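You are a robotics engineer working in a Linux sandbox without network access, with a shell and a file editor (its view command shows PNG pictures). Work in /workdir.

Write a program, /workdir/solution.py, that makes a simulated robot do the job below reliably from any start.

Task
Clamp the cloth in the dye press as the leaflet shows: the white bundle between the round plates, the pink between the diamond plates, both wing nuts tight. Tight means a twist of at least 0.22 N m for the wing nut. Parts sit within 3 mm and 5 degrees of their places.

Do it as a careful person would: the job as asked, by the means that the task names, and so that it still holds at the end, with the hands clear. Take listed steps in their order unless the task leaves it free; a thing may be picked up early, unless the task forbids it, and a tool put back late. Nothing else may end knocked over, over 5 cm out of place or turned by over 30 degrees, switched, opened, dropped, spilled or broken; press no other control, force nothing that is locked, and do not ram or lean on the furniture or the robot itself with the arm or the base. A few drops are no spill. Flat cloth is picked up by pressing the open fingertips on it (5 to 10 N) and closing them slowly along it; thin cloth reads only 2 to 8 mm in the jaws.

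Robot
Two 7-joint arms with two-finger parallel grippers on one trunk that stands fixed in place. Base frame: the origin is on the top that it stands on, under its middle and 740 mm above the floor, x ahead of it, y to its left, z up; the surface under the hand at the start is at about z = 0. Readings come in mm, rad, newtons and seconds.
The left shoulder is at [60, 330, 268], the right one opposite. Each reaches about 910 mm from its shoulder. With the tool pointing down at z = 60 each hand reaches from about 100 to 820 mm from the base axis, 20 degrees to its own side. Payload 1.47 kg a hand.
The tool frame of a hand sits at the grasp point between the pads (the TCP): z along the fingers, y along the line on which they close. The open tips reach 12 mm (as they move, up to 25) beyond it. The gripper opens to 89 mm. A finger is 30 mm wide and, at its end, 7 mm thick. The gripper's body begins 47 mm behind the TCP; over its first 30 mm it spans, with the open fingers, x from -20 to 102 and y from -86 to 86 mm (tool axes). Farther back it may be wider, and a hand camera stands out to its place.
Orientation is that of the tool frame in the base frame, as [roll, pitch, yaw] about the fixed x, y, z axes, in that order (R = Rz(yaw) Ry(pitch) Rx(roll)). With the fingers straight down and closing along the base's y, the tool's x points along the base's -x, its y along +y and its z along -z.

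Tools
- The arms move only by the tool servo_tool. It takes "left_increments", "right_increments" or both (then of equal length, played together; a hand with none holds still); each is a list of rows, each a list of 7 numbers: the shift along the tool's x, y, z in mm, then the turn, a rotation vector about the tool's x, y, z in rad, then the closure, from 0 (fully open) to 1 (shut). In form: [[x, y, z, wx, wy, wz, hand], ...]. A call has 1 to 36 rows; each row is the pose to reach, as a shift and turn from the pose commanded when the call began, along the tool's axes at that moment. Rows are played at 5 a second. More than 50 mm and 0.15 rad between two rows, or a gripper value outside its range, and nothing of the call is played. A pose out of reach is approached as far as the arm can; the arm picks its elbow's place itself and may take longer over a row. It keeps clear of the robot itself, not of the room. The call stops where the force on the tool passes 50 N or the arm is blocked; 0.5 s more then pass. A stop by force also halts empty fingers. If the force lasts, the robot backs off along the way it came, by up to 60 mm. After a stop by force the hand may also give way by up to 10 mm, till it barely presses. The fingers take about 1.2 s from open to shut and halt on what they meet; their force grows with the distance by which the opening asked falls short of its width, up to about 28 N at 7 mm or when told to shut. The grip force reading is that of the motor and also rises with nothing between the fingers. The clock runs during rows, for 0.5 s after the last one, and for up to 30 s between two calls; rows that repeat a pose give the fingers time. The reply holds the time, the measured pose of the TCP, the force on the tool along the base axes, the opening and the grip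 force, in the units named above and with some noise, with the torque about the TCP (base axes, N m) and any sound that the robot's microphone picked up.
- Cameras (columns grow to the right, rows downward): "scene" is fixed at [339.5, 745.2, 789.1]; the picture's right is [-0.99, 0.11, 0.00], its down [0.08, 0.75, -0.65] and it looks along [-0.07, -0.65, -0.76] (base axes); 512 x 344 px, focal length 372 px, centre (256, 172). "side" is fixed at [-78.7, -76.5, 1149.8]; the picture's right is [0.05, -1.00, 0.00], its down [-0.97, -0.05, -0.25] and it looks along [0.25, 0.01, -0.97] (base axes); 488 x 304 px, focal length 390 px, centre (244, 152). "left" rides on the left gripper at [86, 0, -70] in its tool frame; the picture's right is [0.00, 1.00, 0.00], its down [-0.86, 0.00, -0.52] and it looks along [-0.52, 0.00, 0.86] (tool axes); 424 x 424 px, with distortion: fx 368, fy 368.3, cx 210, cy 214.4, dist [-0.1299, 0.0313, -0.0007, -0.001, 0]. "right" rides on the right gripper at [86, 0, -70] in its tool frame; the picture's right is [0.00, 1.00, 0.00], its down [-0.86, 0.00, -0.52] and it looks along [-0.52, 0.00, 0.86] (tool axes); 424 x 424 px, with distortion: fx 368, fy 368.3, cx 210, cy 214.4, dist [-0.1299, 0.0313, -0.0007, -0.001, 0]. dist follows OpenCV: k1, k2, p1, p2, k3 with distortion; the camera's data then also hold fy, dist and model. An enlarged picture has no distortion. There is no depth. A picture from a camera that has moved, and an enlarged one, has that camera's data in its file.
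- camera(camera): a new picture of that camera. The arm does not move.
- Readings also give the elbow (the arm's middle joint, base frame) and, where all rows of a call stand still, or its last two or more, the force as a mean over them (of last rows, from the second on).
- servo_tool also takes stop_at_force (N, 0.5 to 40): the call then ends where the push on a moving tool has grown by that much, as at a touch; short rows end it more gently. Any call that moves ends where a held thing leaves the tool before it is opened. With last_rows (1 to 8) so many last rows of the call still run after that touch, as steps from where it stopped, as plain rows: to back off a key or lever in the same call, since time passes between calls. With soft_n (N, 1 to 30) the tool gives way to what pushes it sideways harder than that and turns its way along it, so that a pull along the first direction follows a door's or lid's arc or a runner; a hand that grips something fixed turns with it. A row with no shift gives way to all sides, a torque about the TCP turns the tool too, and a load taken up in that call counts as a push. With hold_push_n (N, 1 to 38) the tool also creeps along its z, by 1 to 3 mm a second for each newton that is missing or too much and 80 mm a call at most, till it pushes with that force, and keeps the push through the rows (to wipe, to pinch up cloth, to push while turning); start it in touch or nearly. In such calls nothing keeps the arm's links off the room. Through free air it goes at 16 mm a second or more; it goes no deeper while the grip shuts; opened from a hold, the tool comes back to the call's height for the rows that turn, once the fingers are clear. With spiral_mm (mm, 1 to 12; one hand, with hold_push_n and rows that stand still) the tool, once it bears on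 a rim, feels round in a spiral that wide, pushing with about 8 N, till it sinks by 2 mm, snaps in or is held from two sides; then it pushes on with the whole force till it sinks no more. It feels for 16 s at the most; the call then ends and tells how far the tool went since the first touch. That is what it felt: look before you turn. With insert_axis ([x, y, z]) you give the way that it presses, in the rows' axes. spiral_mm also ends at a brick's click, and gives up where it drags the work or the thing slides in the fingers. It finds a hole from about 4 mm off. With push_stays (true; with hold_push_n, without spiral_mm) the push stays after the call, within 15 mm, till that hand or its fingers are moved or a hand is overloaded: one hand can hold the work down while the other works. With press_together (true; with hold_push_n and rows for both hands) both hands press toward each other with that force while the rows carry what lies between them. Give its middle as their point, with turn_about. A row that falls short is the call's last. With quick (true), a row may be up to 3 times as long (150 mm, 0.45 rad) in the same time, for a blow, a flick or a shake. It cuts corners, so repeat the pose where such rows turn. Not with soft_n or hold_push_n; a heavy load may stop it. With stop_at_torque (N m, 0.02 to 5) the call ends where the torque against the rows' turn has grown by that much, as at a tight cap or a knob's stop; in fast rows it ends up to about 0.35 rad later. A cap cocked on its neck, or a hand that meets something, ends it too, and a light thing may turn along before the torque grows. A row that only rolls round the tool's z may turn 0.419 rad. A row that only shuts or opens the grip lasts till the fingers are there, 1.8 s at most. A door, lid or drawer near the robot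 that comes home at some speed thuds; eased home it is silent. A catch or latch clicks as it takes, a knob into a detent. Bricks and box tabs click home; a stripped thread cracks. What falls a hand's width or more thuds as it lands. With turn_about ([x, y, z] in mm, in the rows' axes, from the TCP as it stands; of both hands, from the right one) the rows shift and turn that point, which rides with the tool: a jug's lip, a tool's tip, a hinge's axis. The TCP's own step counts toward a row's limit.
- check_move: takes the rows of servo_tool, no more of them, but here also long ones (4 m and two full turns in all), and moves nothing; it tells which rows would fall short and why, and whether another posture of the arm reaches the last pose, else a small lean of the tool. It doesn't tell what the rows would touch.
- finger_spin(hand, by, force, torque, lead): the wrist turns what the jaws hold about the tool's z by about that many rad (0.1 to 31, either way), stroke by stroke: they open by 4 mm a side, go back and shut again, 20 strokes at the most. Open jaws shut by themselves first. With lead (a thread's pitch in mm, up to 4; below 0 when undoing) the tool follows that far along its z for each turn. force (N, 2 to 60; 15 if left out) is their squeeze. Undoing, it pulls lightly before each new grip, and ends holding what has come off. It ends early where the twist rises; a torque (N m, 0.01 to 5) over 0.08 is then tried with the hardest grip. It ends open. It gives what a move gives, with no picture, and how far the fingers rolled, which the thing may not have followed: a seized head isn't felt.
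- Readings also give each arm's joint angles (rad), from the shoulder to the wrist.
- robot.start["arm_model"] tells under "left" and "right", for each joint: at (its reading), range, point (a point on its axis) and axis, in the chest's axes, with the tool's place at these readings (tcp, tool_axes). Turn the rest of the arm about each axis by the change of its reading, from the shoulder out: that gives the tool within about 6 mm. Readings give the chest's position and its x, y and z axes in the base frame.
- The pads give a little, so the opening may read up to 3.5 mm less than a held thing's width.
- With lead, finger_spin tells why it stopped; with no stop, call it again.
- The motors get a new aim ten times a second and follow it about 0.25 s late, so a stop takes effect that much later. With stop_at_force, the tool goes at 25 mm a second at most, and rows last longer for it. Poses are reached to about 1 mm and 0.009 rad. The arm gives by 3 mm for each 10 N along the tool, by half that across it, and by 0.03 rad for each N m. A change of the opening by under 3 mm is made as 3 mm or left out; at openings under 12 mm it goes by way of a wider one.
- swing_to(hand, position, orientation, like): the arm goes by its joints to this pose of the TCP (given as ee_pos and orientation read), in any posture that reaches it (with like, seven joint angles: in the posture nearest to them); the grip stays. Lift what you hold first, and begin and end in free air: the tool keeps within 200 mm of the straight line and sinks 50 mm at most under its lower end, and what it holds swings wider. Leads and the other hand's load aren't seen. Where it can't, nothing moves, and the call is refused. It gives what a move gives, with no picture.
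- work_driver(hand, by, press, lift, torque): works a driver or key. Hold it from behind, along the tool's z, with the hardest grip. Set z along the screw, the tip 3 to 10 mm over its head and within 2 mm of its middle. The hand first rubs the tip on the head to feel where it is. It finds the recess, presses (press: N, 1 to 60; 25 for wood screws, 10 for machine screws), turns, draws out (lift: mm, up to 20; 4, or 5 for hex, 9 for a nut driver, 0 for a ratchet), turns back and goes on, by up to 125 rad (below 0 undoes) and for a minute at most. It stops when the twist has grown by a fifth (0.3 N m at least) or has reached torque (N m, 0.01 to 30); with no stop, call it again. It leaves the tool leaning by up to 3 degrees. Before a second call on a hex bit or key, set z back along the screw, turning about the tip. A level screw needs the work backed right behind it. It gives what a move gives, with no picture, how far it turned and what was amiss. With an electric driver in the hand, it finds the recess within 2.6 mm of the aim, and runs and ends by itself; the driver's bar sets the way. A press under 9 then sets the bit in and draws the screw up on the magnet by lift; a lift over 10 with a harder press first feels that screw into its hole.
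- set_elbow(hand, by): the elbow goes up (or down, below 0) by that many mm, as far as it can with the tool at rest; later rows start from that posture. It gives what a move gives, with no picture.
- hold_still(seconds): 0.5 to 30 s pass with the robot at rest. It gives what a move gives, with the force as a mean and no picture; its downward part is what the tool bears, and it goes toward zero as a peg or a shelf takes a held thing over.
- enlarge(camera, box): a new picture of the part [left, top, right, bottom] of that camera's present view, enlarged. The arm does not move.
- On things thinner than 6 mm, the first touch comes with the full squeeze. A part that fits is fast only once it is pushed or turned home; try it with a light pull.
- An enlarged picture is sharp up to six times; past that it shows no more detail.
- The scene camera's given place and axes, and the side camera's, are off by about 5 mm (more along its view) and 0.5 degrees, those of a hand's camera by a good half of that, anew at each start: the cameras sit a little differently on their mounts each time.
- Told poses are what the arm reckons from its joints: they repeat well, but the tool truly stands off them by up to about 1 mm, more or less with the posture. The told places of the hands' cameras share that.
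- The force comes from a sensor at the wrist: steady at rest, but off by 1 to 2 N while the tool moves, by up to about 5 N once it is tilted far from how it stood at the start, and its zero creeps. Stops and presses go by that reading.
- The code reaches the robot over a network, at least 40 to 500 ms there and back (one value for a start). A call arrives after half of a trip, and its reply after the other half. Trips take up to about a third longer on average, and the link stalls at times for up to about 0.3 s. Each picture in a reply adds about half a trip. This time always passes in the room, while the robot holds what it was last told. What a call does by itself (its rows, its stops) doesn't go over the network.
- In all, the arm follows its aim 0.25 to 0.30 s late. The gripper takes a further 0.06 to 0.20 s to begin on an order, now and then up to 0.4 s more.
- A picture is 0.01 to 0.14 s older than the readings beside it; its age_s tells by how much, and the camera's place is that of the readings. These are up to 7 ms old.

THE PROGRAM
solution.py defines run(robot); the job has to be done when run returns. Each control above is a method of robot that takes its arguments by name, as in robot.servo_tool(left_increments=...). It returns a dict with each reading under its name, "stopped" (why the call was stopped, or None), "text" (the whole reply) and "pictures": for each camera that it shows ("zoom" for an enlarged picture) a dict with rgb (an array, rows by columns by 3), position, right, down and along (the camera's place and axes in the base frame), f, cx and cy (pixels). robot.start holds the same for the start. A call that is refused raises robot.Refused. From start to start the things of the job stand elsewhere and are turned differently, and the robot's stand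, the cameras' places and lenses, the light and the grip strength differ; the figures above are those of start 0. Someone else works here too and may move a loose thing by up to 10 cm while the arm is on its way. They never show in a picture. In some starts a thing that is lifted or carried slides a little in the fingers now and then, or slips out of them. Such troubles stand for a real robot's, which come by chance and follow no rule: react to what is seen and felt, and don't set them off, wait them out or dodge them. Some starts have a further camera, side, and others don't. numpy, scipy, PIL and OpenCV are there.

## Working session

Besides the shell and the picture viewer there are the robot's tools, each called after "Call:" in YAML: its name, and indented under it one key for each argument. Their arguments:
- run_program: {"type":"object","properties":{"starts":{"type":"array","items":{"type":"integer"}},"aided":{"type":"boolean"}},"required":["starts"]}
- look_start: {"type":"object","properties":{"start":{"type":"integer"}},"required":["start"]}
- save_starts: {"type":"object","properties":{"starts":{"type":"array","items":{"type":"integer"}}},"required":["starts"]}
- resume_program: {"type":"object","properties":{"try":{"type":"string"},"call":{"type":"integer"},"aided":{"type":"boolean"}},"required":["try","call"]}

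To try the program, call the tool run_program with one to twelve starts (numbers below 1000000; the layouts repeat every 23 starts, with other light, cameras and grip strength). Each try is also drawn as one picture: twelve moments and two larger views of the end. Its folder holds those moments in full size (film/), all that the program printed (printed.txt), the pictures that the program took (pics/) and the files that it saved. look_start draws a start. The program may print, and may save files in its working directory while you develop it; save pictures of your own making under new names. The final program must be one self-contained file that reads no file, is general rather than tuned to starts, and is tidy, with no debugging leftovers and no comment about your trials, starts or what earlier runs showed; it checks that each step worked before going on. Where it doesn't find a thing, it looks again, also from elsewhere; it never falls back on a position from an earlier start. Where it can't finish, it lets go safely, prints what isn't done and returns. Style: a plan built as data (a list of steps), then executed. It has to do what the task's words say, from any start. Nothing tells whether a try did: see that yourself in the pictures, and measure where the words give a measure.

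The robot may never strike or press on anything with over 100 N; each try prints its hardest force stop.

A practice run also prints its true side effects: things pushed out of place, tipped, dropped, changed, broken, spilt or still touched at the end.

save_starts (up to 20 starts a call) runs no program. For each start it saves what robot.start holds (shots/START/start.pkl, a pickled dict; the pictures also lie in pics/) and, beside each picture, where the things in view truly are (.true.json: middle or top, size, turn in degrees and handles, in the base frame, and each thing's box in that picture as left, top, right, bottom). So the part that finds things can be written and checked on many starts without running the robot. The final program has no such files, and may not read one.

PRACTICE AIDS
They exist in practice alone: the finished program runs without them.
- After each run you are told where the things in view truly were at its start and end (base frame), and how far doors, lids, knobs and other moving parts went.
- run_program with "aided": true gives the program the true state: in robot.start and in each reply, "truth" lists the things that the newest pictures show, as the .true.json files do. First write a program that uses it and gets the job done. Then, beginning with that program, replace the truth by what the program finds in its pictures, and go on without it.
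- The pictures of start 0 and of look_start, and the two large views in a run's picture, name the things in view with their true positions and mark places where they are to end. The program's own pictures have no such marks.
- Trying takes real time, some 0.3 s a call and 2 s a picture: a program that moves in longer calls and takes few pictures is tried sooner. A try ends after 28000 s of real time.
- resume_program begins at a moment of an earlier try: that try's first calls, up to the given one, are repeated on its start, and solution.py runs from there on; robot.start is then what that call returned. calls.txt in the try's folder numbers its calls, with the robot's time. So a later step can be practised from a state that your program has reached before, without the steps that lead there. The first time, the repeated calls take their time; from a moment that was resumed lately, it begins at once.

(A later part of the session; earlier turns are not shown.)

```bash
cd /workdir; cat src/c_arm.py src/d_bench.py src/dev.py
```

```text
# ------------------------------------------------------------------------------------------ moving

def between(start, goal, step, turn_step=0.13):
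    """Evenly spaced hand poses after start, up to goal."""
    change = goal - start
    count = max(np.linalg.norm(change[:3]) / step, np.linalg.norm(change[3:]) / turn_step, 1.0)
    return list(np.linspace(start, goal, int(np.ceil(count)) + 1)[1:])


class Arm:
    """One arm, its gripper and its camera."""

    def __init__(self, robot, side):
        self.robot, self.side, self.shoulder = robot, side, SHOULDERS[side]
        self.outward = np.sign(self.shoulder[1])
        self.reply = robot.start
        self.aim = self.frame
        self.opening = self.gap
        self.held = None
        self.other = None
        mount = np.linalg.inv(self.frame) @ camera_frame(robot.start["pictures"][side])
        mount[:3, 3] = CAMERA_PLACE
        self.camera = Camera(mount)
        self.lens = View(robot.start["pictures"][side], self.camera)

    def reading(self, name):
        return np.array(self.reply[f"{self.side}_{name}"], float)

    @property
    def gap(self):
        return float(self.reading("finger_gap"))

    @property
    def frame(self):
        frame = shift(*self.reading("ee_pos"))
        frame[:3, :3] = Rotation.from_euler("xyz", self.reading("orientation")).as_matrix()
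        return frame

    @property
    def pose(self):
        """The pose last asked for, with its yaw counted the way the wrist is wound."""
        pose = hand_pose(self.aim)
        wound = self.bearing(pose) + PI + self.outward * self.reading("joint angles")[6]
        pose[3] = wound + wrap(pose[3] - wound)
        return pose

    def wrist(self, pose):
        """Where the wrist stands for this pose, and how far its last joint is wound from the middle."""
        frame = hand_frame(pose)
        x, y, _ = apply(np.linalg.inv(frame), self.shoulder)
        wind = np.arctan2(-y, -x)
        return apply(frame, [-76 * np.cos(wind), -76 * np.sin(wind), -247]), wind

    def bearing(self, pose):
        return np.arctan2(pose[1] - self.shoulder[1], pose[0] - self.shoulder[0])

    def unwound(self, pose):
        """The same pose, with its yaw counted so that the wrist stays within its range."""
        wound = self.bearing(pose) + PI + self.wrist(pose)[1]
        return moved(pose, yaw=wound + wrap(pose[3] - wound) - pose[3])

    def strain(self, pose):
        """0 for an easy pose, more near the arm's limits, infinite beyond them."""
        wrist, wind = self.wrist(pose)
        stretch = np.linalg.norm(wrist - self.shoulder)
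        if not 148 < stretch < 640 or abs(wind) > 3.0 or distance(wrist, self.shoulder) < 85:
            return np.inf
        return max(0, 185 - stretch) / 30 + max(0, stretch - 580) / 40 + max(0, abs(wind) - 2.3) * 3

    def route(self, start, goal, level):
        """Poses that lead up to a level, across in a curve round the arm's own foot, and down to the goal."""
        goal = self.unwound(goal)
        first, last = at_height(start, max(level, start[2])), at_height(goal, max(level, goal[2]))
        nearest = min(260.0, distance(first, self.shoulder), distance(last, self.shoulder))
        corners = [start, first]
        if abs(self.bearing(first) - self.bearing(last)) > 2.0:
            corners.append(np.r_[self.shoulder[:2] + [280, 0], (first[2:] + last[2:]) / 2])
        for pose in between(corners[-1], last, 80.0, 0.39):
            out = pose[:2] - self.shoulder[:2]
            corners.append(np.r_[self.shoulder[:2] + out * max(1.0, nearest / np.linalg.norm(out)), pose[2:]])
        corners.append(goal)
        legs = [between(a, b, 42.0) for a, b in zip(corners, corners[1:]) if not np.allclose(a, b)]
        return sum(legs, []) or [goal]

    def rows(self, poses):
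        rows, last = [], np.zeros(3)
        for pose in poses:
            change = np.linalg.inv(self.aim) @ hand_frame(pose)
            vector = Rotation.from_matrix(change[:3, :3]).as_rotvec()
            other_way = vector * (1 - 2 * PI / max(np.linalg.norm(vector), 1e-9))
            last = min(vector, other_way, key=lambda v: np.linalg.norm(v - last))
            rows.append([*change[:3, 3].tolist(), *last.tolist(), float(np.clip(1 - self.opening / FULL_GAP, 0, 1))])
        return rows

    def can_follow(self, *legs):
        """Ask the robot whether the arm gets along these lists of poses without meeting itself."""
        stride = sum(map(len, legs)) // (36 - len(legs)) + 1
        poses = [pose for leg in legs for pose in leg[::-stride][::-1]]
        try:
            answer = self.robot.check_move(**{f"{self.side}_increments": self.rows(poses)})
        except self.robot.Refused as refusal:
            log('check refused', refusal)  #D
            return False
        log('check', self.side, np.round(poses[-1], 2), answer['text'][:150])  #D
        return "fall short" not in answer["text"]

    def play(self, poses, **options):
        """Follow the poses, one a row. Gives the reason if the robot stopped on the way."""
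        while poses:
            rows = np.array(self.rows(poses[:36]))
            turns = np.linalg.norm(np.diff(rows[:, 3:6], axis=0), axis=1)
            tilted = np.linalg.norm(rows[1:, 3:5], axis=1) > 0.1
            count = 1 + int(np.argmax(np.r_[tilted & (turns > 0.148), True]))
            self.reply = self.robot.servo_tool(**{f"{self.side}_increments": rows[:count].tolist()}, **options)
            self.aim = hand_frame(poses[count - 1])
            log('  play', self.side[0], self.reply['clock'], count, np.round(poses[count - 1], 2), 'err', np.round(self.frame[:3, 3] - self.aim[:3, 3], 1), 'F', self.reading('ft_force'), 'M', self.reading('moment'), 'gap', self.gap, 'q7', self.reading('joint angles')[6], options or '', (self.reply['stopped'] or '')[:90])  #D
            stop, slack = self.reply["stopped"], 4 + 0.015 * np.linalg.norm(rows[count - 1, :3])
            if not stop and not self.within(slack):
                self.reply = self.robot.hold_still(seconds=1.0)
                stop = None if self.within(slack) else "it fell short"
            if stop or "hold_push_n" in options:
                self.other.reply = self.reply
                self.aim, self.other.aim = self.frame, self.other.frame
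            self.check_hold()
            if stop:
                return stop
            poses = poses[count:]
        return None

    def within(self, slack):
        """Whether the hand is this near its aim; a turn counts as it would 100 mm from the TCP."""
        miss = np.linalg.inv(self.aim) @ self.frame
        return max(np.linalg.norm(miss[:3, 3]), 100 * Rotation.from_matrix(miss[:3, :3]).magnitude()) < slack

    def check_hold(self):
        if self.held and (self.gap < min(self.opening + 1.5, 60) or "left the tool" in (self.reply["stopped"] or "")):
            kind, self.held = self.held.kind, None
            raise Trouble(f"the {kind.name} slipped out of the fingers")

    def follow(self, poses):
        stop = self.play(poses)
        if stop:
            raise Trouble(f"the {self.side} arm was stopped: {stop}")

    def line_to(self, goal, step):
        start = self.pose
        return between(start, moved(goal, yaw=start[3] + wrap(goal[3] - start[3]) - goal[3]), step)

    def move(self, goal, step=25.0):
        self.follow(self.line_to(goal, step))

    def feel(self, goal, force, step=2.0):
        """Go straight toward the goal; True if something was touched on the way."""
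        return self.play(self.line_to(goal, step), stop_at_force=force) is not None

    def set_jaws(self, opening):
        self.opening = min(opening, FULL_GAP)
        self.play([self.pose])

    def feel_round(self):
        """Press the held part on a stud's tip and circle until the hole takes it."""
        self.play([self.pose] * 3, hold_push_n=5.0, spiral_mm=4.0)
        log('SPIRAL', self.reply['text'][:300])  #D

    def rest(self):
        self.reply = self.robot.hold_still(seconds=0.5)
        self.check_hold()

    def trim(self, goal):
        """In free air, take out what the hand still misses of the goal."""
        for _ in range(3):
            self.rest()
            miss = goal - hand_pose(self.frame)
            miss[3] = wrap(miss[3])
            if np.hypot(miss[0], miss[1]) < 0.3 and abs(miss[3]) < 0.004:
                return
            self.move(self.pose + miss * [0.8, 0.8, 0, 0.8, 0])

    def look(self, points=None):
        """A view from the hand's camera, enlarged round the given points if there are any."""
        self.rest()
        if not self.within(1.6):
            self.aim = self.frame
        if points is None:
            picture = self.robot.camera(camera=self.side)["pictures"][self.side]
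        else:
            pixels = self.lens.project(apply(np.linalg.inv(self.frame), points))
            limits = np.array(self.lens.size[::-1])
            size = int(np.clip(np.ptp(pixels, axis=0).max(), 72, limits.min()))
            left, top = np.clip((pixels.min(0) + pixels.max(0) - size) / 2, 0, limits - size).astype(int).tolist()
            picture = self.robot.enlarge(camera=self.side, box=[left, top, left + size, top + size])["pictures"]["zoom"]
        view = View(picture, self.camera, self.frame, self.gap)
        if points is None and len(self.camera.grid_sightings) < 10:
            self.camera.calibrate(view)
        keep(self, picture, view)  #D
        return view


# --------------------------------------------------------------------------------------- the table

HAND_BOXES = [
    ((-28, 28), (-50, 50), (-140, -50)),    # housing
    ((-34, 34), (-34, 34), (-290, -140)),   # wrist
    ((74, 105), (-19, 19), (-99, -70)),     # camera
    ((40, 70), (0, 0), (-115, -100)),       # its strut
    ((-60, -40), (-16, 16), (-121, -82)),   # plug
]


@lru_cache(maxsize=None)
def hand_model(gap):
    """Points all over the fingers, points all over the rest of the hand, and boxes that enclose them."""
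    steps = np.linspace((gap / 2 + 16, tip_reach(gap) - 45), (min(gap / 2 + 47, 86), -55), 4)[1:]
    body = HAND_BOXES + [((-10, 10), (side * (y - 15), side * y), (-68, z + 3)) for y, z in steps for side in (-1, 1)]
    fingers = finger_boxes(gap, -1) + finger_boxes(gap, 1)
    return (np.vstack([box_points(*box, 11) for box in fingers]), np.vstack([box_points(*box, 23) for box in body]),
            np.sort(fingers + body, axis=2))


class Relief:
    """The heights of what stands on the table, and points along the studs, to keep a hand clear of them."""

    def __init__(self, chart, heights, studs):
        self.chart, self.heights, self.studs = chart, heights, studs
        self.widened = cv2.dilate(heights, disc(2))
        self.room = cv2.distanceTransform((heights <= 0).astype(np.uint8), cv2.DIST_L2, 3) * chart.cell

    def height_at(self, points):
        return self.chart.read(self.heights, points)

    def room_at(self, points):
        return self.chart.read(self.room, points)

    def clear(self, arm, pose, gap, held=None):
        """Whether the hand, and what it holds, is clear of everything at this pose."""
        frame = hand_frame(pose)
        fingers, body, boxes = hand_model(round(gap))
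        if held:
            body = np.vstack([body, held.points[::5]])
            boxes = np.vstack([boxes, [np.c_[held.points.min(0), held.points.max(0)]]])
        studs = apply(np.linalg.inv(frame), self.studs)[:, None]
        fingers, body = apply(frame, fingers), np.vstack([apply(frame, body), arm.wrist(pose)[0] - [0, 0, 70]])
        return not (((studs > boxes[..., 0] - 6) & (studs < boxes[..., 1] + 6)).all(2).any()
                    or (fingers[:, 2] < self.height_at(fingers) + 0.5).any()
                    or (body[:, 2] < self.chart.read(self.widened, body) + 3).any())


class Table:
    """What is known of the table: the loose parts, the press with its stack, and what is in the way."""

    def __init__(self):
        self.chart = Chart(4)
        self.bare = np.zeros(self.chart.size, np.uint8)
        self.leaflet = None
        self.press = None
        self.loose = []
        self.stacked = {}       # for each step, its part with a pose relative to the press

    def studs(self, z=STUD_TOP):
        return apply(self.press, [(-STUD_OFFSET, 0, z), (STUD_OFFSET, 0, z)])

    def stack(self):
        return [Thing(part.kind, self.press @ part.pose) for part in self.stacked.values()]

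    def things(self):
        return [Thing(BASE, self.press), *self.stack(), *self.loose]

    def of_kind(self, kind):
        return [thing for thing in self.loose if thing.kind is kind]

    def note_bare(self, view):
        mat = cv2.morphologyEx(view.colours["mat"], cv2.MORPH_CLOSE, disc(1))
        self.bare |= sample(cv2.morphologyEx(mat, cv2.MORPH_OPEN, disc(3)), view.project(self.chart.points(0.0)))

    def note_parts(self, view, kinds, trust=1.0):
        """Add the parts that a view shows to the loose ones, and give them."""
        ignore = np.zeros(view.size, np.uint8)
        for part in self.stack():
            ignore |= view.silhouette(part.kind.shape, part.pose)
        seen = [thing for kind in kinds for thing in detect(view, kind, cv2.dilate(ignore, disc(3)))]
        for thing in seen:
            log('seen', thing.kind.name, np.round(thing.middle, 1), round(np.degrees(heading(thing.pose)), 1), thing.upright, round(thing.score, 2))  #D
            thing.score *= trust
            same = [other for other in self.loose
                    if other.kind is thing.kind and distance(other.middle, thing.middle) < 0.9 * thing.kind.width]
            if trust >= 1 or all(other.score < thing.score for other in same):
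                self.loose = [other for other in self.loose if other not in same] + [thing]
        return seen

    def forget(self, thing):
        self.loose = [other for other in self.loose if other is not thing]

    def relief(self, without=None, press=True):
        chart = self.chart
        depth, width, height = LEAFLET_SIZE
        x, y, _ = np.moveaxis(apply(np.linalg.inv(self.leaflet), chart.points(0.0)), 2, 0)
        heights = np.where((x > -4) & (abs(y) < width / 2 + 10), np.minimum(x * height / depth, height) + 12, 0)
        known = (x > -30) & (abs(y) < width / 2 + 30)
        columns = [(shoulder, 66, 16) for shoulder in SHOULDERS.values()]
        columns += [(shoulder, 46, 340) for shoulder in SHOULDERS.values()]
        columns += [((0, 0), 48, 110), ((-70, 0), 48, 600)]
        for place, radius, top in columns:
            away = np.linalg.norm(chart.xy - place[:2], axis=2)
            heights = np.maximum(heights, top * (away < radius))
            known |= away < radius + 70
        for thing in self.things() if press else self.loose:
            footprint = chart.footprint(thing.kind.shape, thing.pose)
            self.bare |= cv2.dilate(footprint, disc(3))
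            if thing is not without:
                tops = np.zeros(chart.size, np.float32)
                np.maximum.at(tops, chart.cells(thing.points), thing.points[:, 2])
                tops = cv2.dilate(tops, disc(thing.kind.width / 2 / chart.cell + 1))
                heights = np.maximum(heights, footprint * tops)
        clutter = cv2.morphologyEx(((self.bare == 0) & ~known).astype(np.uint8), cv2.MORPH_OPEN, disc(6))
        studs = np.vstack([self.studs(z) for z in np.arange(STUD_TOP, BASE_TOP, -10)]) if press else np.zeros((0, 3))
        return Relief(chart, np.maximum(heights, clutter * CLUTTER_HEIGHT).astype(np.float32), studs)


# ------------------------------------------------------------------------------------------- grips

ENDS, SIDES, FACES = range(3)
TILT_TO_TAKE, TILT_TO_STAND = 0.95, -0.42
BETWEEN_STUDS = -4.0    # grips this far toward the camera leave both studs clear of the hand


@dataclass(frozen=True)
class Grip:
    """A way to take a part: the hand's rough yaw, its tilt, how far ahead of the middle, and by what."""
    yaw: float
    tilt: float = 0.0
    ahead: float = 0.0
    by: int = SIDES
    rise: float = 0.0

    def section(self, thing):
        """The yaw of the hand, and the part's points between the pads, ahead and to the left of its middle."""
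        yaw = self.yaw
        if thing.kind is not WASHER or abs(thing.pose[2, 2]) < 0.7:
            yaw += wrap(grip_yaws(thing, self.by)[0] - yaw, PI)
        points = apply(turn("z", -yaw) @ shift(*-thing.middle[:2]), thing.points)
        return yaw, points[abs(points[:, 0] - self.ahead) < PAD_HALF_WIDTH + 5]

    def width(self, thing):
        return float(np.ptp(self.section(thing)[1][:, 1]))

    def opening(self, thing):
        return min(self.width(thing) + 13, FULL_GAP)

    def pose(self, thing):
        kind, (yaw, points) = thing.kind, self.section(thing)
        pivot = (kind.pivot - kind.height / 2) * thing.pose[:2, 2] @ [np.cos(yaw), np.sin(yaw)] if kind.pivot else 0.0
        heights = points[abs(points[:, 0] - self.ahead) < (20 if kind.pivot else 4), 2]
        z = max(heights.min(), heights.max() - 30, 0.0) + (1.5 if kind.holes else 4.0) + self.rise
        past_corner = 2 / np.tan(2 * self.tilt) if self.tilt else 0.0
        lowest = moved(np.array([*thing.middle[:2], z, yaw, self.tilt]), ahead=self.ahead + pivot + past_corner,
                       left=(points[:, 1].min() + points[:, 1].max()) / 2)
        corner = shift(-np.sign(self.tilt) * PAD_HALF_WIDTH, 0, tip_reach(min(np.ptp(points[:, 1]), FULL_GAP)))
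        return hand_pose(hand_frame(lowest) @ np.linalg.inv(corner))


def grip_yaws(thing, by=SIDES):
    """The yaws at which the jaws close along one of a part's axes; none if that is too steep."""
    axis = thing.pose[:3, by]
    if thing.kind is WASHER and by != FACES:
        if abs(thing.pose[2, 2]) >= 0.7:
            return np.arange(0, 2 * PI, PI / 8)
        axis = np.cross(thing.pose[:3, 2], [0, 0, 1])
    return np.arctan2(axis[1], axis[0]) + np.array([PI / 2, -PI / 2]) if abs(axis[2]) < 0.75 else []


def fitting_grips(thing):
    """Grips with which a part can go straight onto the press."""
    ahead = 0.0 if thing.kind.pivot else BETWEEN_STUDS
    ready = thing.upright and (thing.on_mat or not thing.kind.holes)
    return [Grip(yaw, ahead=ahead) for yaw in grip_yaws(thing)] if ready else []


def righting_grips(thing):
    """Grips with which a small part that lies on its side can be stood up."""
    toward_top = np.arctan2(thing.pose[1, 2], thing.pose[0, 2])
    yaws = [toward_top] if thing.kind is NUT else [toward_top, toward_top + PI]
    return [Grip(yaw, TILT_TO_TAKE, by=ENDS) for yaw in yaws] if thing.on_mat and not thing.upright else []


def shifting_grips(thing):
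    """All grips that will do to move a part to a handier place."""
    kind = thing.kind
    ways = [ENDS, SIDES, FACES] if kind is NUT else [SIDES, FACES]
    offsets = [0.0] if kind.pivot else [0.0, -52.0, 52.0] if kind.holes else [0.0, -22.0, 22.0]
    level = np.hypot(*thing.pose[:2, 0])
    tilts = [0.0, 0.25, -0.25, 0.45, -0.45, 0.62, 0.8]
    rises = [0.0] if thing.on_mat else [0.0, 2.5]
    return [Grip(yaw, tilt, ahead * level, by, rise) for by in ways
            for yaw, tilt, ahead, rise in product(grip_yaws(thing, by), tilts, offsets, rises)]


def approach_to(pose):
    """The poses from which a hand looks at a part, from afar and from near, and the one where it grips."""
    rise = max(TRAVEL_HEIGHT - pose[2], 0.0)
    return [at_height(backed_off(pose, min(90, rise)), pose[2] + rise), backed_off(pose, min(38, rise)), pose]


import pickle, time
np.set_printoptions(suppress=True, linewidth=250)
_n=[0,0]
def log(*a):
    with open('log.txt','a') as f: print(*a,file=f)
def keep(arm,picture,view):
    _n[0]+=1; view.n=_n[0]
    pic=dict(picture); pic['rgb']=cv2.imencode('.png',np.asarray(pic['rgb']))[1].tobytes()
    pickle.dump(dict(side=arm.side,pic=pic,frame=arm.frame,gap=arm.gap,mount=arm.camera.mount,told=arm.camera.told_mount,mat=list(arm.camera.mat_colours),truth=arm.reply.get('truth')),open('v%03d.pkl'%_n[0],'wb'))
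    log('VIEW',_n[0],arm.side,arm.reply['clock'])
def draw(view,name,points):
    im=cv2.resize(np.clip(view.rgb,0,255).astype(np.uint8)[...,::-1],None,fx=2,fy=2,interpolation=cv2.INTER_CUBIC)
    for u,v in view.project(points):
        if abs(u)<3000 and abs(v)<3000: cv2.circle(im,(int(round(2*u+.5)),int(round(2*v+.5))),1,(0,0,255) if name=='stud' else (255,255,0),-1)
    _n[1]+=1
    cv2.imwrite('d%03d_%03d_%s.jpg'%(getattr(view,'n',0),_n[1],name.replace(' ','_')),im)
```

```bash
cd /workdir; sed -n 1,380p src/e_job.py
```

```text
# ----------------------------------------------------------------------------------------- the job

@dataclass(frozen=True)
class Step:
    title: str
    action: str
    kind: Kind = None
    level: float = 0.0      # height of the part's underside once it sits in the press
    stud: int = 0           # -1 or 1 for a part that goes on one stud
    torque: float = 0.0

    @property
    def seat(self):
        return shift(self.stud * STUD_OFFSET, 0, self.level)


PLAN = [
    Step("look over the table", "survey"),
    Step("find the press and room to work round it", "prepare_press"),
    Step("first round plate", "fit_part", ROUND, 11),
    Step("white bundle", "fit_part", WHITE, 20),
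    Step("second round plate", "fit_part", ROUND, 38),
    Step("first diamond plate", "fit_part", DIAMOND, 47),
    Step("pink bundle", "fit_part", PINK, 56),
    Step("second diamond plate", "fit_part", DIAMOND, 74),
    Step("clamp bar", "fit_part", BAR, 83),
    Step("first washer", "fit_part", WASHER, 95, -1),
    Step("second washer", "fit_part", WASHER, 95, 1),
    Step("put on the first wing nut", "fit_part", NUT, THREAD_START, -1),
    Step("put on the second wing nut", "fit_part", NUT, THREAD_START, 1),
    Step("run the first wing nut down", "screw", NUT, 103.5, -1),
    Step("tighten the second wing nut", "screw", NUT, 103, 1, TIGHT_TORQUE),
    Step("tighten the first wing nut", "screw", NUT, 103, -1, TIGHT_TORQUE),
    Step("check the second wing nut", "screw", NUT, 103, 1, TIGHT_TORQUE),
    Step("move the hands clear", "park"),
]

SURVEY_POSES = [(330, 440, 400, 0.8), (400, 520, 400, PI), (420, 150, 400, PI), (240, 110, 200, PI), (270, 150, 400, 0.0)]
SEARCH_POSES = [(330, 330, 330, PI), (330, 0, 330, 2.2), (170, 90, 330, 1.9), (200, 600, 330, -1.9),
                (400, 380, 330, -1.2)]
PARKING_POSE = (200, 680, 330, PI)
SEATING_TRIES = [(0, 0), (0, 0), (0.8, 0), (-0.8, 0), (0, 0.012), (0, -0.012)]
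SPIN_OPENING = 52.0
ATTEMPTS = 6
ATTEMPTS = 3  #D


def on_side_of(arm, x, y, z, yaw):
    return np.array([x, arm.outward * y, z, arm.outward * yaw, 0.0])


def around(points, radius):
    return (np.reshape(points, (-1, 1, 3)) + box_points(*[(-radius, radius)] * 3)).reshape(-1, 3)


def cheapest(options):
    """The options of finite cost, cheapest first and without their costs."""
    return [option[1:] for option in sorted((o for o in options if o[0] < np.inf), key=lambda o: o[0])]


class Job:
    def __init__(self, robot):
        self.robot = robot
        self.arms = [Arm(robot, side) for side in SHOULDERS]
        self.arms[0].other, self.arms[1].other = self.arms[::-1]
        self.working = None
        self.done = set()
        self.mishaps = []       # places where something went wrong, until that has been looked into
        self.table = Table()

    # Getting about

    def use(self, arm):
        """Make this the arm that works, and park the other one."""
        if self.working not in (None, arm):
            self.park()
        self.working = arm

    def park(self, step=None):
        self.travel(self.working, on_side_of(self.working, *PARKING_POSE))

    def way(self, arm, start, goal):
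        """A route that passes over everything on the table."""
        if self.table.press is None:
            return arm.route(start, goal, 330.0)
        relief = self.table.relief()
        for level in np.arange(TRAVEL_HEIGHT, 400, 30):
            poses = arm.route(start, goal, level)
            across = [p for p in poses if min(distance(p, start), distance(p, goal)) > 1 or p[2] >= level]
            if all(relief.clear(arm, moved(pose, up=-6), arm.gap, arm.held) for pose in across):
                break
        return poses

    def travel(self, arm, goal):
        poses = self.way(arm, arm.pose, goal)
        if not arm.can_follow(poses):
            middle = arm.unwound(on_side_of(arm, 350, 250, 330, PI))
            detour = self.way(arm, arm.pose, middle) + self.way(arm, middle, goal)
            if not arm.can_follow(detour):
                raise Trouble(f"the {arm.side} arm finds no way")
            poses = detour
        arm.follow(poses)

    def can_visit(self, arm, *visits):
        """Whether the arm can go through each list of poses in turn, coming back to its first pose."""
        legs, here = [], arm.pose
        for first, *rest in visits:
            legs.append(self.way(arm, here, first))
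            here = legs[-1][-1]
            legs += [[moved(pose, yaw=here[3] - first[3])] for pose in rest + rest[-2::-1] + [first]]
        return arm.can_follow(*legs)

    def cost(self, arm, poses, gap, relief):
        """How awkward these poses are for the arm; infinite if one is out of reach or meets something."""
        strain = max(arm.strain(pose) for pose in poses)
        if strain == np.inf or not all(relief.clear(arm, pose, gap) for pose in poses):
            return np.inf
        return strain

    def go_and_see(self, arm, points, lowest=200.0, yaw=None):
        """Bring the hand to a place from which its camera sees all these points, with about the given yaw."""
        lens, here, middle, relief = arm.lens, arm.pose, points.mean(0), self.table.relief()
        blind = lens.hull(finger_points(arm.gap, 1)) | lens.hull(finger_points(arm.gap, -1))
        if arm.held:
            blind |= lens.silhouette(arm.held.kind.shape, arm.held.pose)
        blind = cv2.dilate(blind, disc(8), borderValue=1)
        options = []
        first = here[3] if yaw is None else yaw
        for turned, z, left, slope in product(np.arange(-7, 9) * PI / 8, lowest + np.arange(0, 161, 40),
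                                              (0, -60, 60, -110, 110), (0.25, 0.37, 0.5)):
            pose = moved(np.array([*middle[:2], z, first + turned, 0.0]), left=left,
                         ahead=CAMERA_PLACE[0] - slope * (z - CAMERA_PLACE[2] - middle[2]))
            pixels = lens.project(apply(np.linalg.inv(hand_frame(pose)), points))
            if not sample(blind, pixels[None], outside=1).any():
                effort = z / 100 + abs(left) / 100 + self.cost(arm, [moved(pose, up=-10)], arm.gap, relief)
                if yaw is None:
                    options.append((effort + abs(arm.unwound(pose)[3] - here[3]) + distance(pose, here) / 300, pose))
                else:
                    options.append((effort + 3 * abs(turned) - slope, pose))
        for pose, in cheapest(options)[:40:4]:
            poses = self.way(arm, here, pose)
            if arm.can_follow(poses):
                return arm.follow(poses)
        raise Trouble("no place to look from")

    # Finding things

    def wanted(self):
        """How many of each kind are still to go onto the press."""
        kinds = [step.kind for step in PLAN if step.action == "fit_part" and step not in self.table.stacked]
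        return {kind: kinds.count(kind) for kind in kinds}

    def missing(self):
        """The kinds of which fewer are known to lie about than are wanted."""
        return [kind for kind, count in self.wanted().items() if len(self.table.of_kind(kind)) < count]

    def keep_likeliest(self):
        best_first = sorted(self.table.loose, key=lambda thing: -thing.score)
        self.table.loose = [thing for kind, count in self.wanted().items()
                            for thing in [thing for thing in best_first if thing.kind is kind][:count]]

    def fixed_views(self):
        for name in ("scene", "side"):
            if name in self.robot.start["pictures"]:
                picture = self.robot.camera(camera=name)["pictures"][name]
                yield View(picture, Camera(camera_frame(picture)))

    def tour(self, poses):
        """Views from these poses by the one arm, and from their mirror images by the other."""
        for arm in sorted(self.arms, key=lambda arm: arm is not self.working):
            self.use(arm)
            for pose in poses:
                route = self.way(arm, arm.pose, on_side_of(arm, *pose))
                if arm.can_follow(route):
                    arm.follow(route)
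                    yield arm.look()

    def survey(self, step):
        table = self.table
        for arm in sorted(self.arms, key=lambda arm: -arm.outward * arm.pose[1]):
            arm.follow(arm.route(arm.pose, on_side_of(arm, *SURVEY_POSES[0]), 400.0))
        for view in self.tour(SURVEY_POSES):
            table.note_bare(view)
            table.note_parts(view, [BASE, *self.wanted()], trust=0.95)
        table.leaflet = find_leaflet(table.chart, table.bare)
        bases = [thing for thing in table.loose if thing.kind is BASE]
        if not bases:
            bases = [thing for view in self.tour(SEARCH_POSES) for thing in detect(view, BASE)]
        if not bases:
            raise Trouble("the press is not to be seen")
        table.press = max(bases, key=lambda thing: thing.score).pose
        self.keep_likeliest()
        log('SURVEY', [(t.kind.name, np.round(t.middle).tolist(), round(t.score, 2)) for t in table.loose]); cv2.imwrite('relief.png', (np.sqrt(table.relief().heights) * 13).clip(0, 255).astype(np.uint8)); pickle.dump((table.bare, table.leaflet), open('table.pkl', 'wb'))  #D

    def look_round(self, place):
        """Look from several sides for missing parts, which may lie in any way near this place."""
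        table, arm, views = self.table, self.working, []
        points = np.r_[place[:2], 0] + box_points((-55, 55), (-55, 55), (0, 0))
        yaws = heading(table.press) + np.arange(4) * PI / 2
        for yaw in sorted(yaws, key=lambda yaw: arm.wrist(np.array([*place[:2], 250, yaw, 0]))[1]):
            self.go_and_see(arm, points, 250.0, yaw)
            views.append(arm.look())
        relief = table.relief()
        for kind in self.missing():
            pickle.dump(dict(views=[v.n for v in views], kind=kind.name, known=[(t.kind.name, t.pose) for t in table.things()], place=place, heights=relief.heights), open('hunt%03d.pkl' % views[0].n, 'wb'))  #D
            thing = Hunt(views, kind, table.things()).find(place, relief.height_at)
            if thing:
                table.loose.append(thing)

    def search(self, kind):
        """Look all over the table for the missing parts of this kind."""
        for views, trust in ((self.tour(SURVEY_POSES[::-1]), 0.95), (self.tour(SEARCH_POSES), 0.95),
                             (self.fixed_views(), 0.8)):
            for view in views:
                self.table.note_parts(view, [kind], trust)
                if kind not in self.missing():
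                    return

    def measure_press(self, arm):
        """Fix the press's pose by the tips of both studs. Gives the view that showed them."""
        table = self.table
        for height in (300.0, 380.0, None):
            self.go_and_see(arm, around(table.studs(), 7))
            view = arm.look(np.vstack([around(table.studs(), 16), table.studs(40.0)]))
            tips = [find_stud(view, stud, 6.0) for stud in table.studs()]
            if all(tip is not None for tip in tips) and abs(distance(*tips) - 2 * STUD_OFFSET) < 1.5:
                (x, y, _), (dx, dy, _) = np.mean(tips, axis=0), tips[1] - tips[0]
                table.press = flat_pose(x, y, np.arctan2(dy, dx))
                log('PRESS', arm.side, round(x, 2), round(y, 2), round(np.degrees(np.arctan2(dy, dx)), 2), round(distance(*tips), 2))  #D
                return view
            if height:
                self.go_and_see(arm, table.studs(0.0), height)
                view = arm.look()
                if arm.held:
                    view.hide(view.silhouette(arm.held.kind.shape, arm.frame @ arm.held.pose))
                bases = detect(view, BASE)
                if bases:
                    pose = max(bases, key=lambda thing: thing.score).pose
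                    table.press = pose @ turn("z", PI * (pose[:3, 0] @ table.press[:3, 0] < 0))
        raise Trouble("the studs of the press are not to be seen")

    # Room round the press

    def sweeps(self, stud, relief):
        """Ways to turn a nut on this stud, best first: the arm, the yaw to start at and the stroke."""
        yaws, options = np.arange(0, 2 * PI, PI / 12), []
        for arm in self.arms:
            costs = [self.cost(arm, [np.array([*stud[:2], z, yaw, 0.0]) for z in (120, TRAVEL_HEIGHT)],
                               SPIN_OPENING, relief) for yaw in yaws]
            for first, count in product(range(len(yaws)), (12, 6)):
                wind = arm.wrist(np.array([*stud[:2], 120, yaws[first], 0.0]))[1]
                stroke = count * PI / 12
                if wind - stroke > -PI:
                    effort = abs(wind - stroke / 2) / 5 + 3 * (stroke < PI) + 0.2 * (arm is not self.working)
                    options.append((effort + max(costs[first - k] for k in range(count + 1)), arm, yaws[first], stroke))
        return cheapest(options)

    def prepare_press(self, step):
        """Measure the press, and slide it a little if a stud stands too near something to work there."""
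        table = self.table
        self.use(min(self.arms, key=lambda arm: abs(distance(arm.shoulder, table.press[:3, 3]) - 420)
                     + 100 * (arm is not self.working)))
        self.measure_press(self.working)
        relief = table.relief(press=False)
        if all(self.sweeps(stud, relief) for stud in table.studs()):
            return
        for length, angle in product((24, 32, 40), np.arange(0, 2 * PI, PI / 8)):
            slide = length * np.array([np.cos(angle), np.sin(angle), 0])
            room = relief.room_at(apply(table.press, BASE.shape.points) + slide).min()
            if room >= 8 and all(self.sweeps(stud + share * slide, relief)
                                 for stud in table.studs() for share in (0.85, 1.0)):
                self.slide_press(slide, relief)
                self.measure_press(self.working)
                return
        raise Trouble("there is no room to work round the press")

    def slide_press(self, slide, relief):
        base = Thing(BASE, self.table.press)
        offset = np.r_[slide, 0, 0]
        options = []
        for arm, yaw in product(self.arms, grip_yaws(base)):
            pose = moved(np.array([*base.middle[:2], tip_reach(BASE.width) + 4, yaw, 0.0]), ahead=-19.0)
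            options.append((self.cost(arm, [pose, pose + offset], FULL_GAP, relief), arm, pose))
        for arm, pose in cheapest(options):
            self.use(arm)
            if self.can_visit(arm, [at_height(pose, TRAVEL_HEIGHT), pose, pose + offset]):
                arm.opening = FULL_GAP
                self.travel(arm, at_height(pose, TRAVEL_HEIGHT))
                arm.move(at_height(pose, 70))
                if arm.feel(pose, 4.0, 4.0):
                    raise Trouble("the hand met the press")
                arm.set_jaws(0.0)
                arm.feel(pose + offset, 25.0, 3.0)
                self.let_go(arm)
                return self.withdraw(arm)
        raise Trouble("the press can't be slid to where there is room")

    # Taking a part

    def seatings(self, arm, step, in_hand, relief):
        """The poses of the hand that put a part, held like this, in its place; best first, with their costs."""
        options = []
        for yaw in np.arange(0, 2 * PI, PI / 8 if step.kind.pivot else PI):
            pose = hand_pose(self.table.press @ step.seat @ turn("z", yaw) @ np.linalg.inv(in_hand))
            cost = self.cost(arm, [pose, at_height(pose, TRAVEL_HEIGHT)], step.kind.width + 12, relief)
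            options.append((cost + abs(arm.wrist(pose)[1]) / 10, pose))
        return sorted((option for option in options if option[0] < np.inf), key=lambda option: option[0])

    def seating_costs(self, step):
        """For each arm that can put this step's part in its place: the cost, and the pose there."""
        model = Thing(step.kind, np.eye(4))
        in_hand = np.linalg.inv(hand_frame(fitting_grips(model)[0].pose(model)))
        relief = self.table.relief(press=False)
        return {arm: found[0] for arm in self.arms if (found := self.seatings(arm, step, in_hand, relief))}

    def grip_cost(self, arm, thing, grip, relief, spare=0.0):
        far, near, pose = approach_to(grip.pose(thing))
        awkward = 2 * abs(grip.tilt) + abs(grip.ahead) / 60 + grip.rise / 5 + abs(arm.wrist(far)[1]) / 10
        awkward += 2 * abs(thing.pose[2, grip.by]) * (thing.kind is not WASHER)
        return awkward + self.cost(arm, [pose, near, (near + far) / 2, far], grip.opening(thing) + spare, relief)

    def handy_places(self, arm, held, tilt, relief, fitters=()):
        """Poses of the hand that set a held part down in the open, where one of the fitters can go on with it."""
        spots = box_points((120, 460), (-480, 480), (0, 0), 20)
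        spots = spots[relief.room_at(spots) > held.kind.width / 2 + 12]
        costs = np.linalg.norm(spots - self.table.press[:3, 3], axis=1) / 6 - np.minimum(relief.room_at(spots), 80)
        costs += abs(np.linalg.norm(spots[:, :2] - arm.shoulder[:2], axis=1) - 350) / 4
        gap = min(np.ptp(held.points[:, 1]) + 13, FULL_GAP)
        for spot in spots[np.argsort(costs)][:150]:
            options = []
            for yaw in np.arange(0, 2 * PI, PI / 6):
                hanging = Thing(held.kind, hand_frame([0, 0, 0, yaw, tilt]) @ held.pose)
                pose = np.array([*(spot - hanging.middle)[:2], -hanging.points[:, 2].min(), yaw, tilt])
                after = Thing(held.kind, hand_frame(pose) @ held.pose).settled()
                if relief.room_at(after.points).min() < 12:
                    continue
                cost = self.cost(arm, approach_to(moved(pose, up=2)), gap, relief)
                if cost < 1 and fitters:
                    takers = product(fitters, fitting_grips(after)[::3 if after.kind is WASHER else 1])
                    cost += min(self.grip_cost(taker, after, grip, relief, 8.0) - 2 * abs(grip.tilt)
                                for taker, grip in [*takers, *product(self.arms, righting_grips(after))])
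                if cost < 1.3:
                    options.append((cost + abs(arm.wrist(pose)[1]) / 5, pose))
            yield from (pose for pose, in cheapest(options)[:1])

    def ranked_grips(self, things, grips, arm_costs):
        """Ways to take one of the things, best first: the arm, the thing and the grip."""
        options = []
        for thing in things:
            relief = self.table.relief(without=thing)
            doubt = 3 * (1 - thing.score) + distance(thing.middle, self.table.press[:3, 3]) / 500
            options += [(doubt + cost + 0.3 * (arm is not self.working) + self.grip_cost(arm, thing, grip, relief),
                         arm, thing, grip) for grip in grips(thing) for arm, cost in arm_costs.items()]
        return cheapest(options)

    def direct_grip(self, things, fitters):
        """An arm, a thing and a grip with which it can go straight onto the press, or None."""
        for arm, thing, grip in self.ranked_grips(things, fitting_grips, {arm: fitters[arm][0] for arm in fitters})[:8]:
            self.use(arm)
            if self.can_visit(arm, approach_to(grip.pose(thing)), approach_to(fitters[arm][1])):
                return arm, thing, grip
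        return None

    def relay(self, things, fitters=()):
        """Move one of the things to an open place where it is handier, and stand it up if it lies on its side."""
        either = dict.fromkeys(self.arms, 0.0)
        for arm, thing, grip in (self.ranked_grips(things, righting_grips, either)
                                 + self.ranked_grips(things, shifting_grips, either)[:20]):
            pose = grip.pose(thing)
            self.use(arm)
            if not self.can_visit(arm, approach_to(pose)):
                continue
            held = Thing(thing.kind, np.linalg.inv(hand_frame(pose)) @ thing.pose)
            tilt = TILT_TO_STAND if grip.tilt == TILT_TO_TAKE else grip.tilt
            for place in islice(self.handy_places(arm, held, tilt, self.table.relief(without=thing), fitters), 0, 9, 3):
                if self.can_visit(arm, approach_to(pose), approach_to(place)):
                    if self.pick(arm, thing, grip):
                        self.set_down(arm, place)
                    return
        for thing in things:
```

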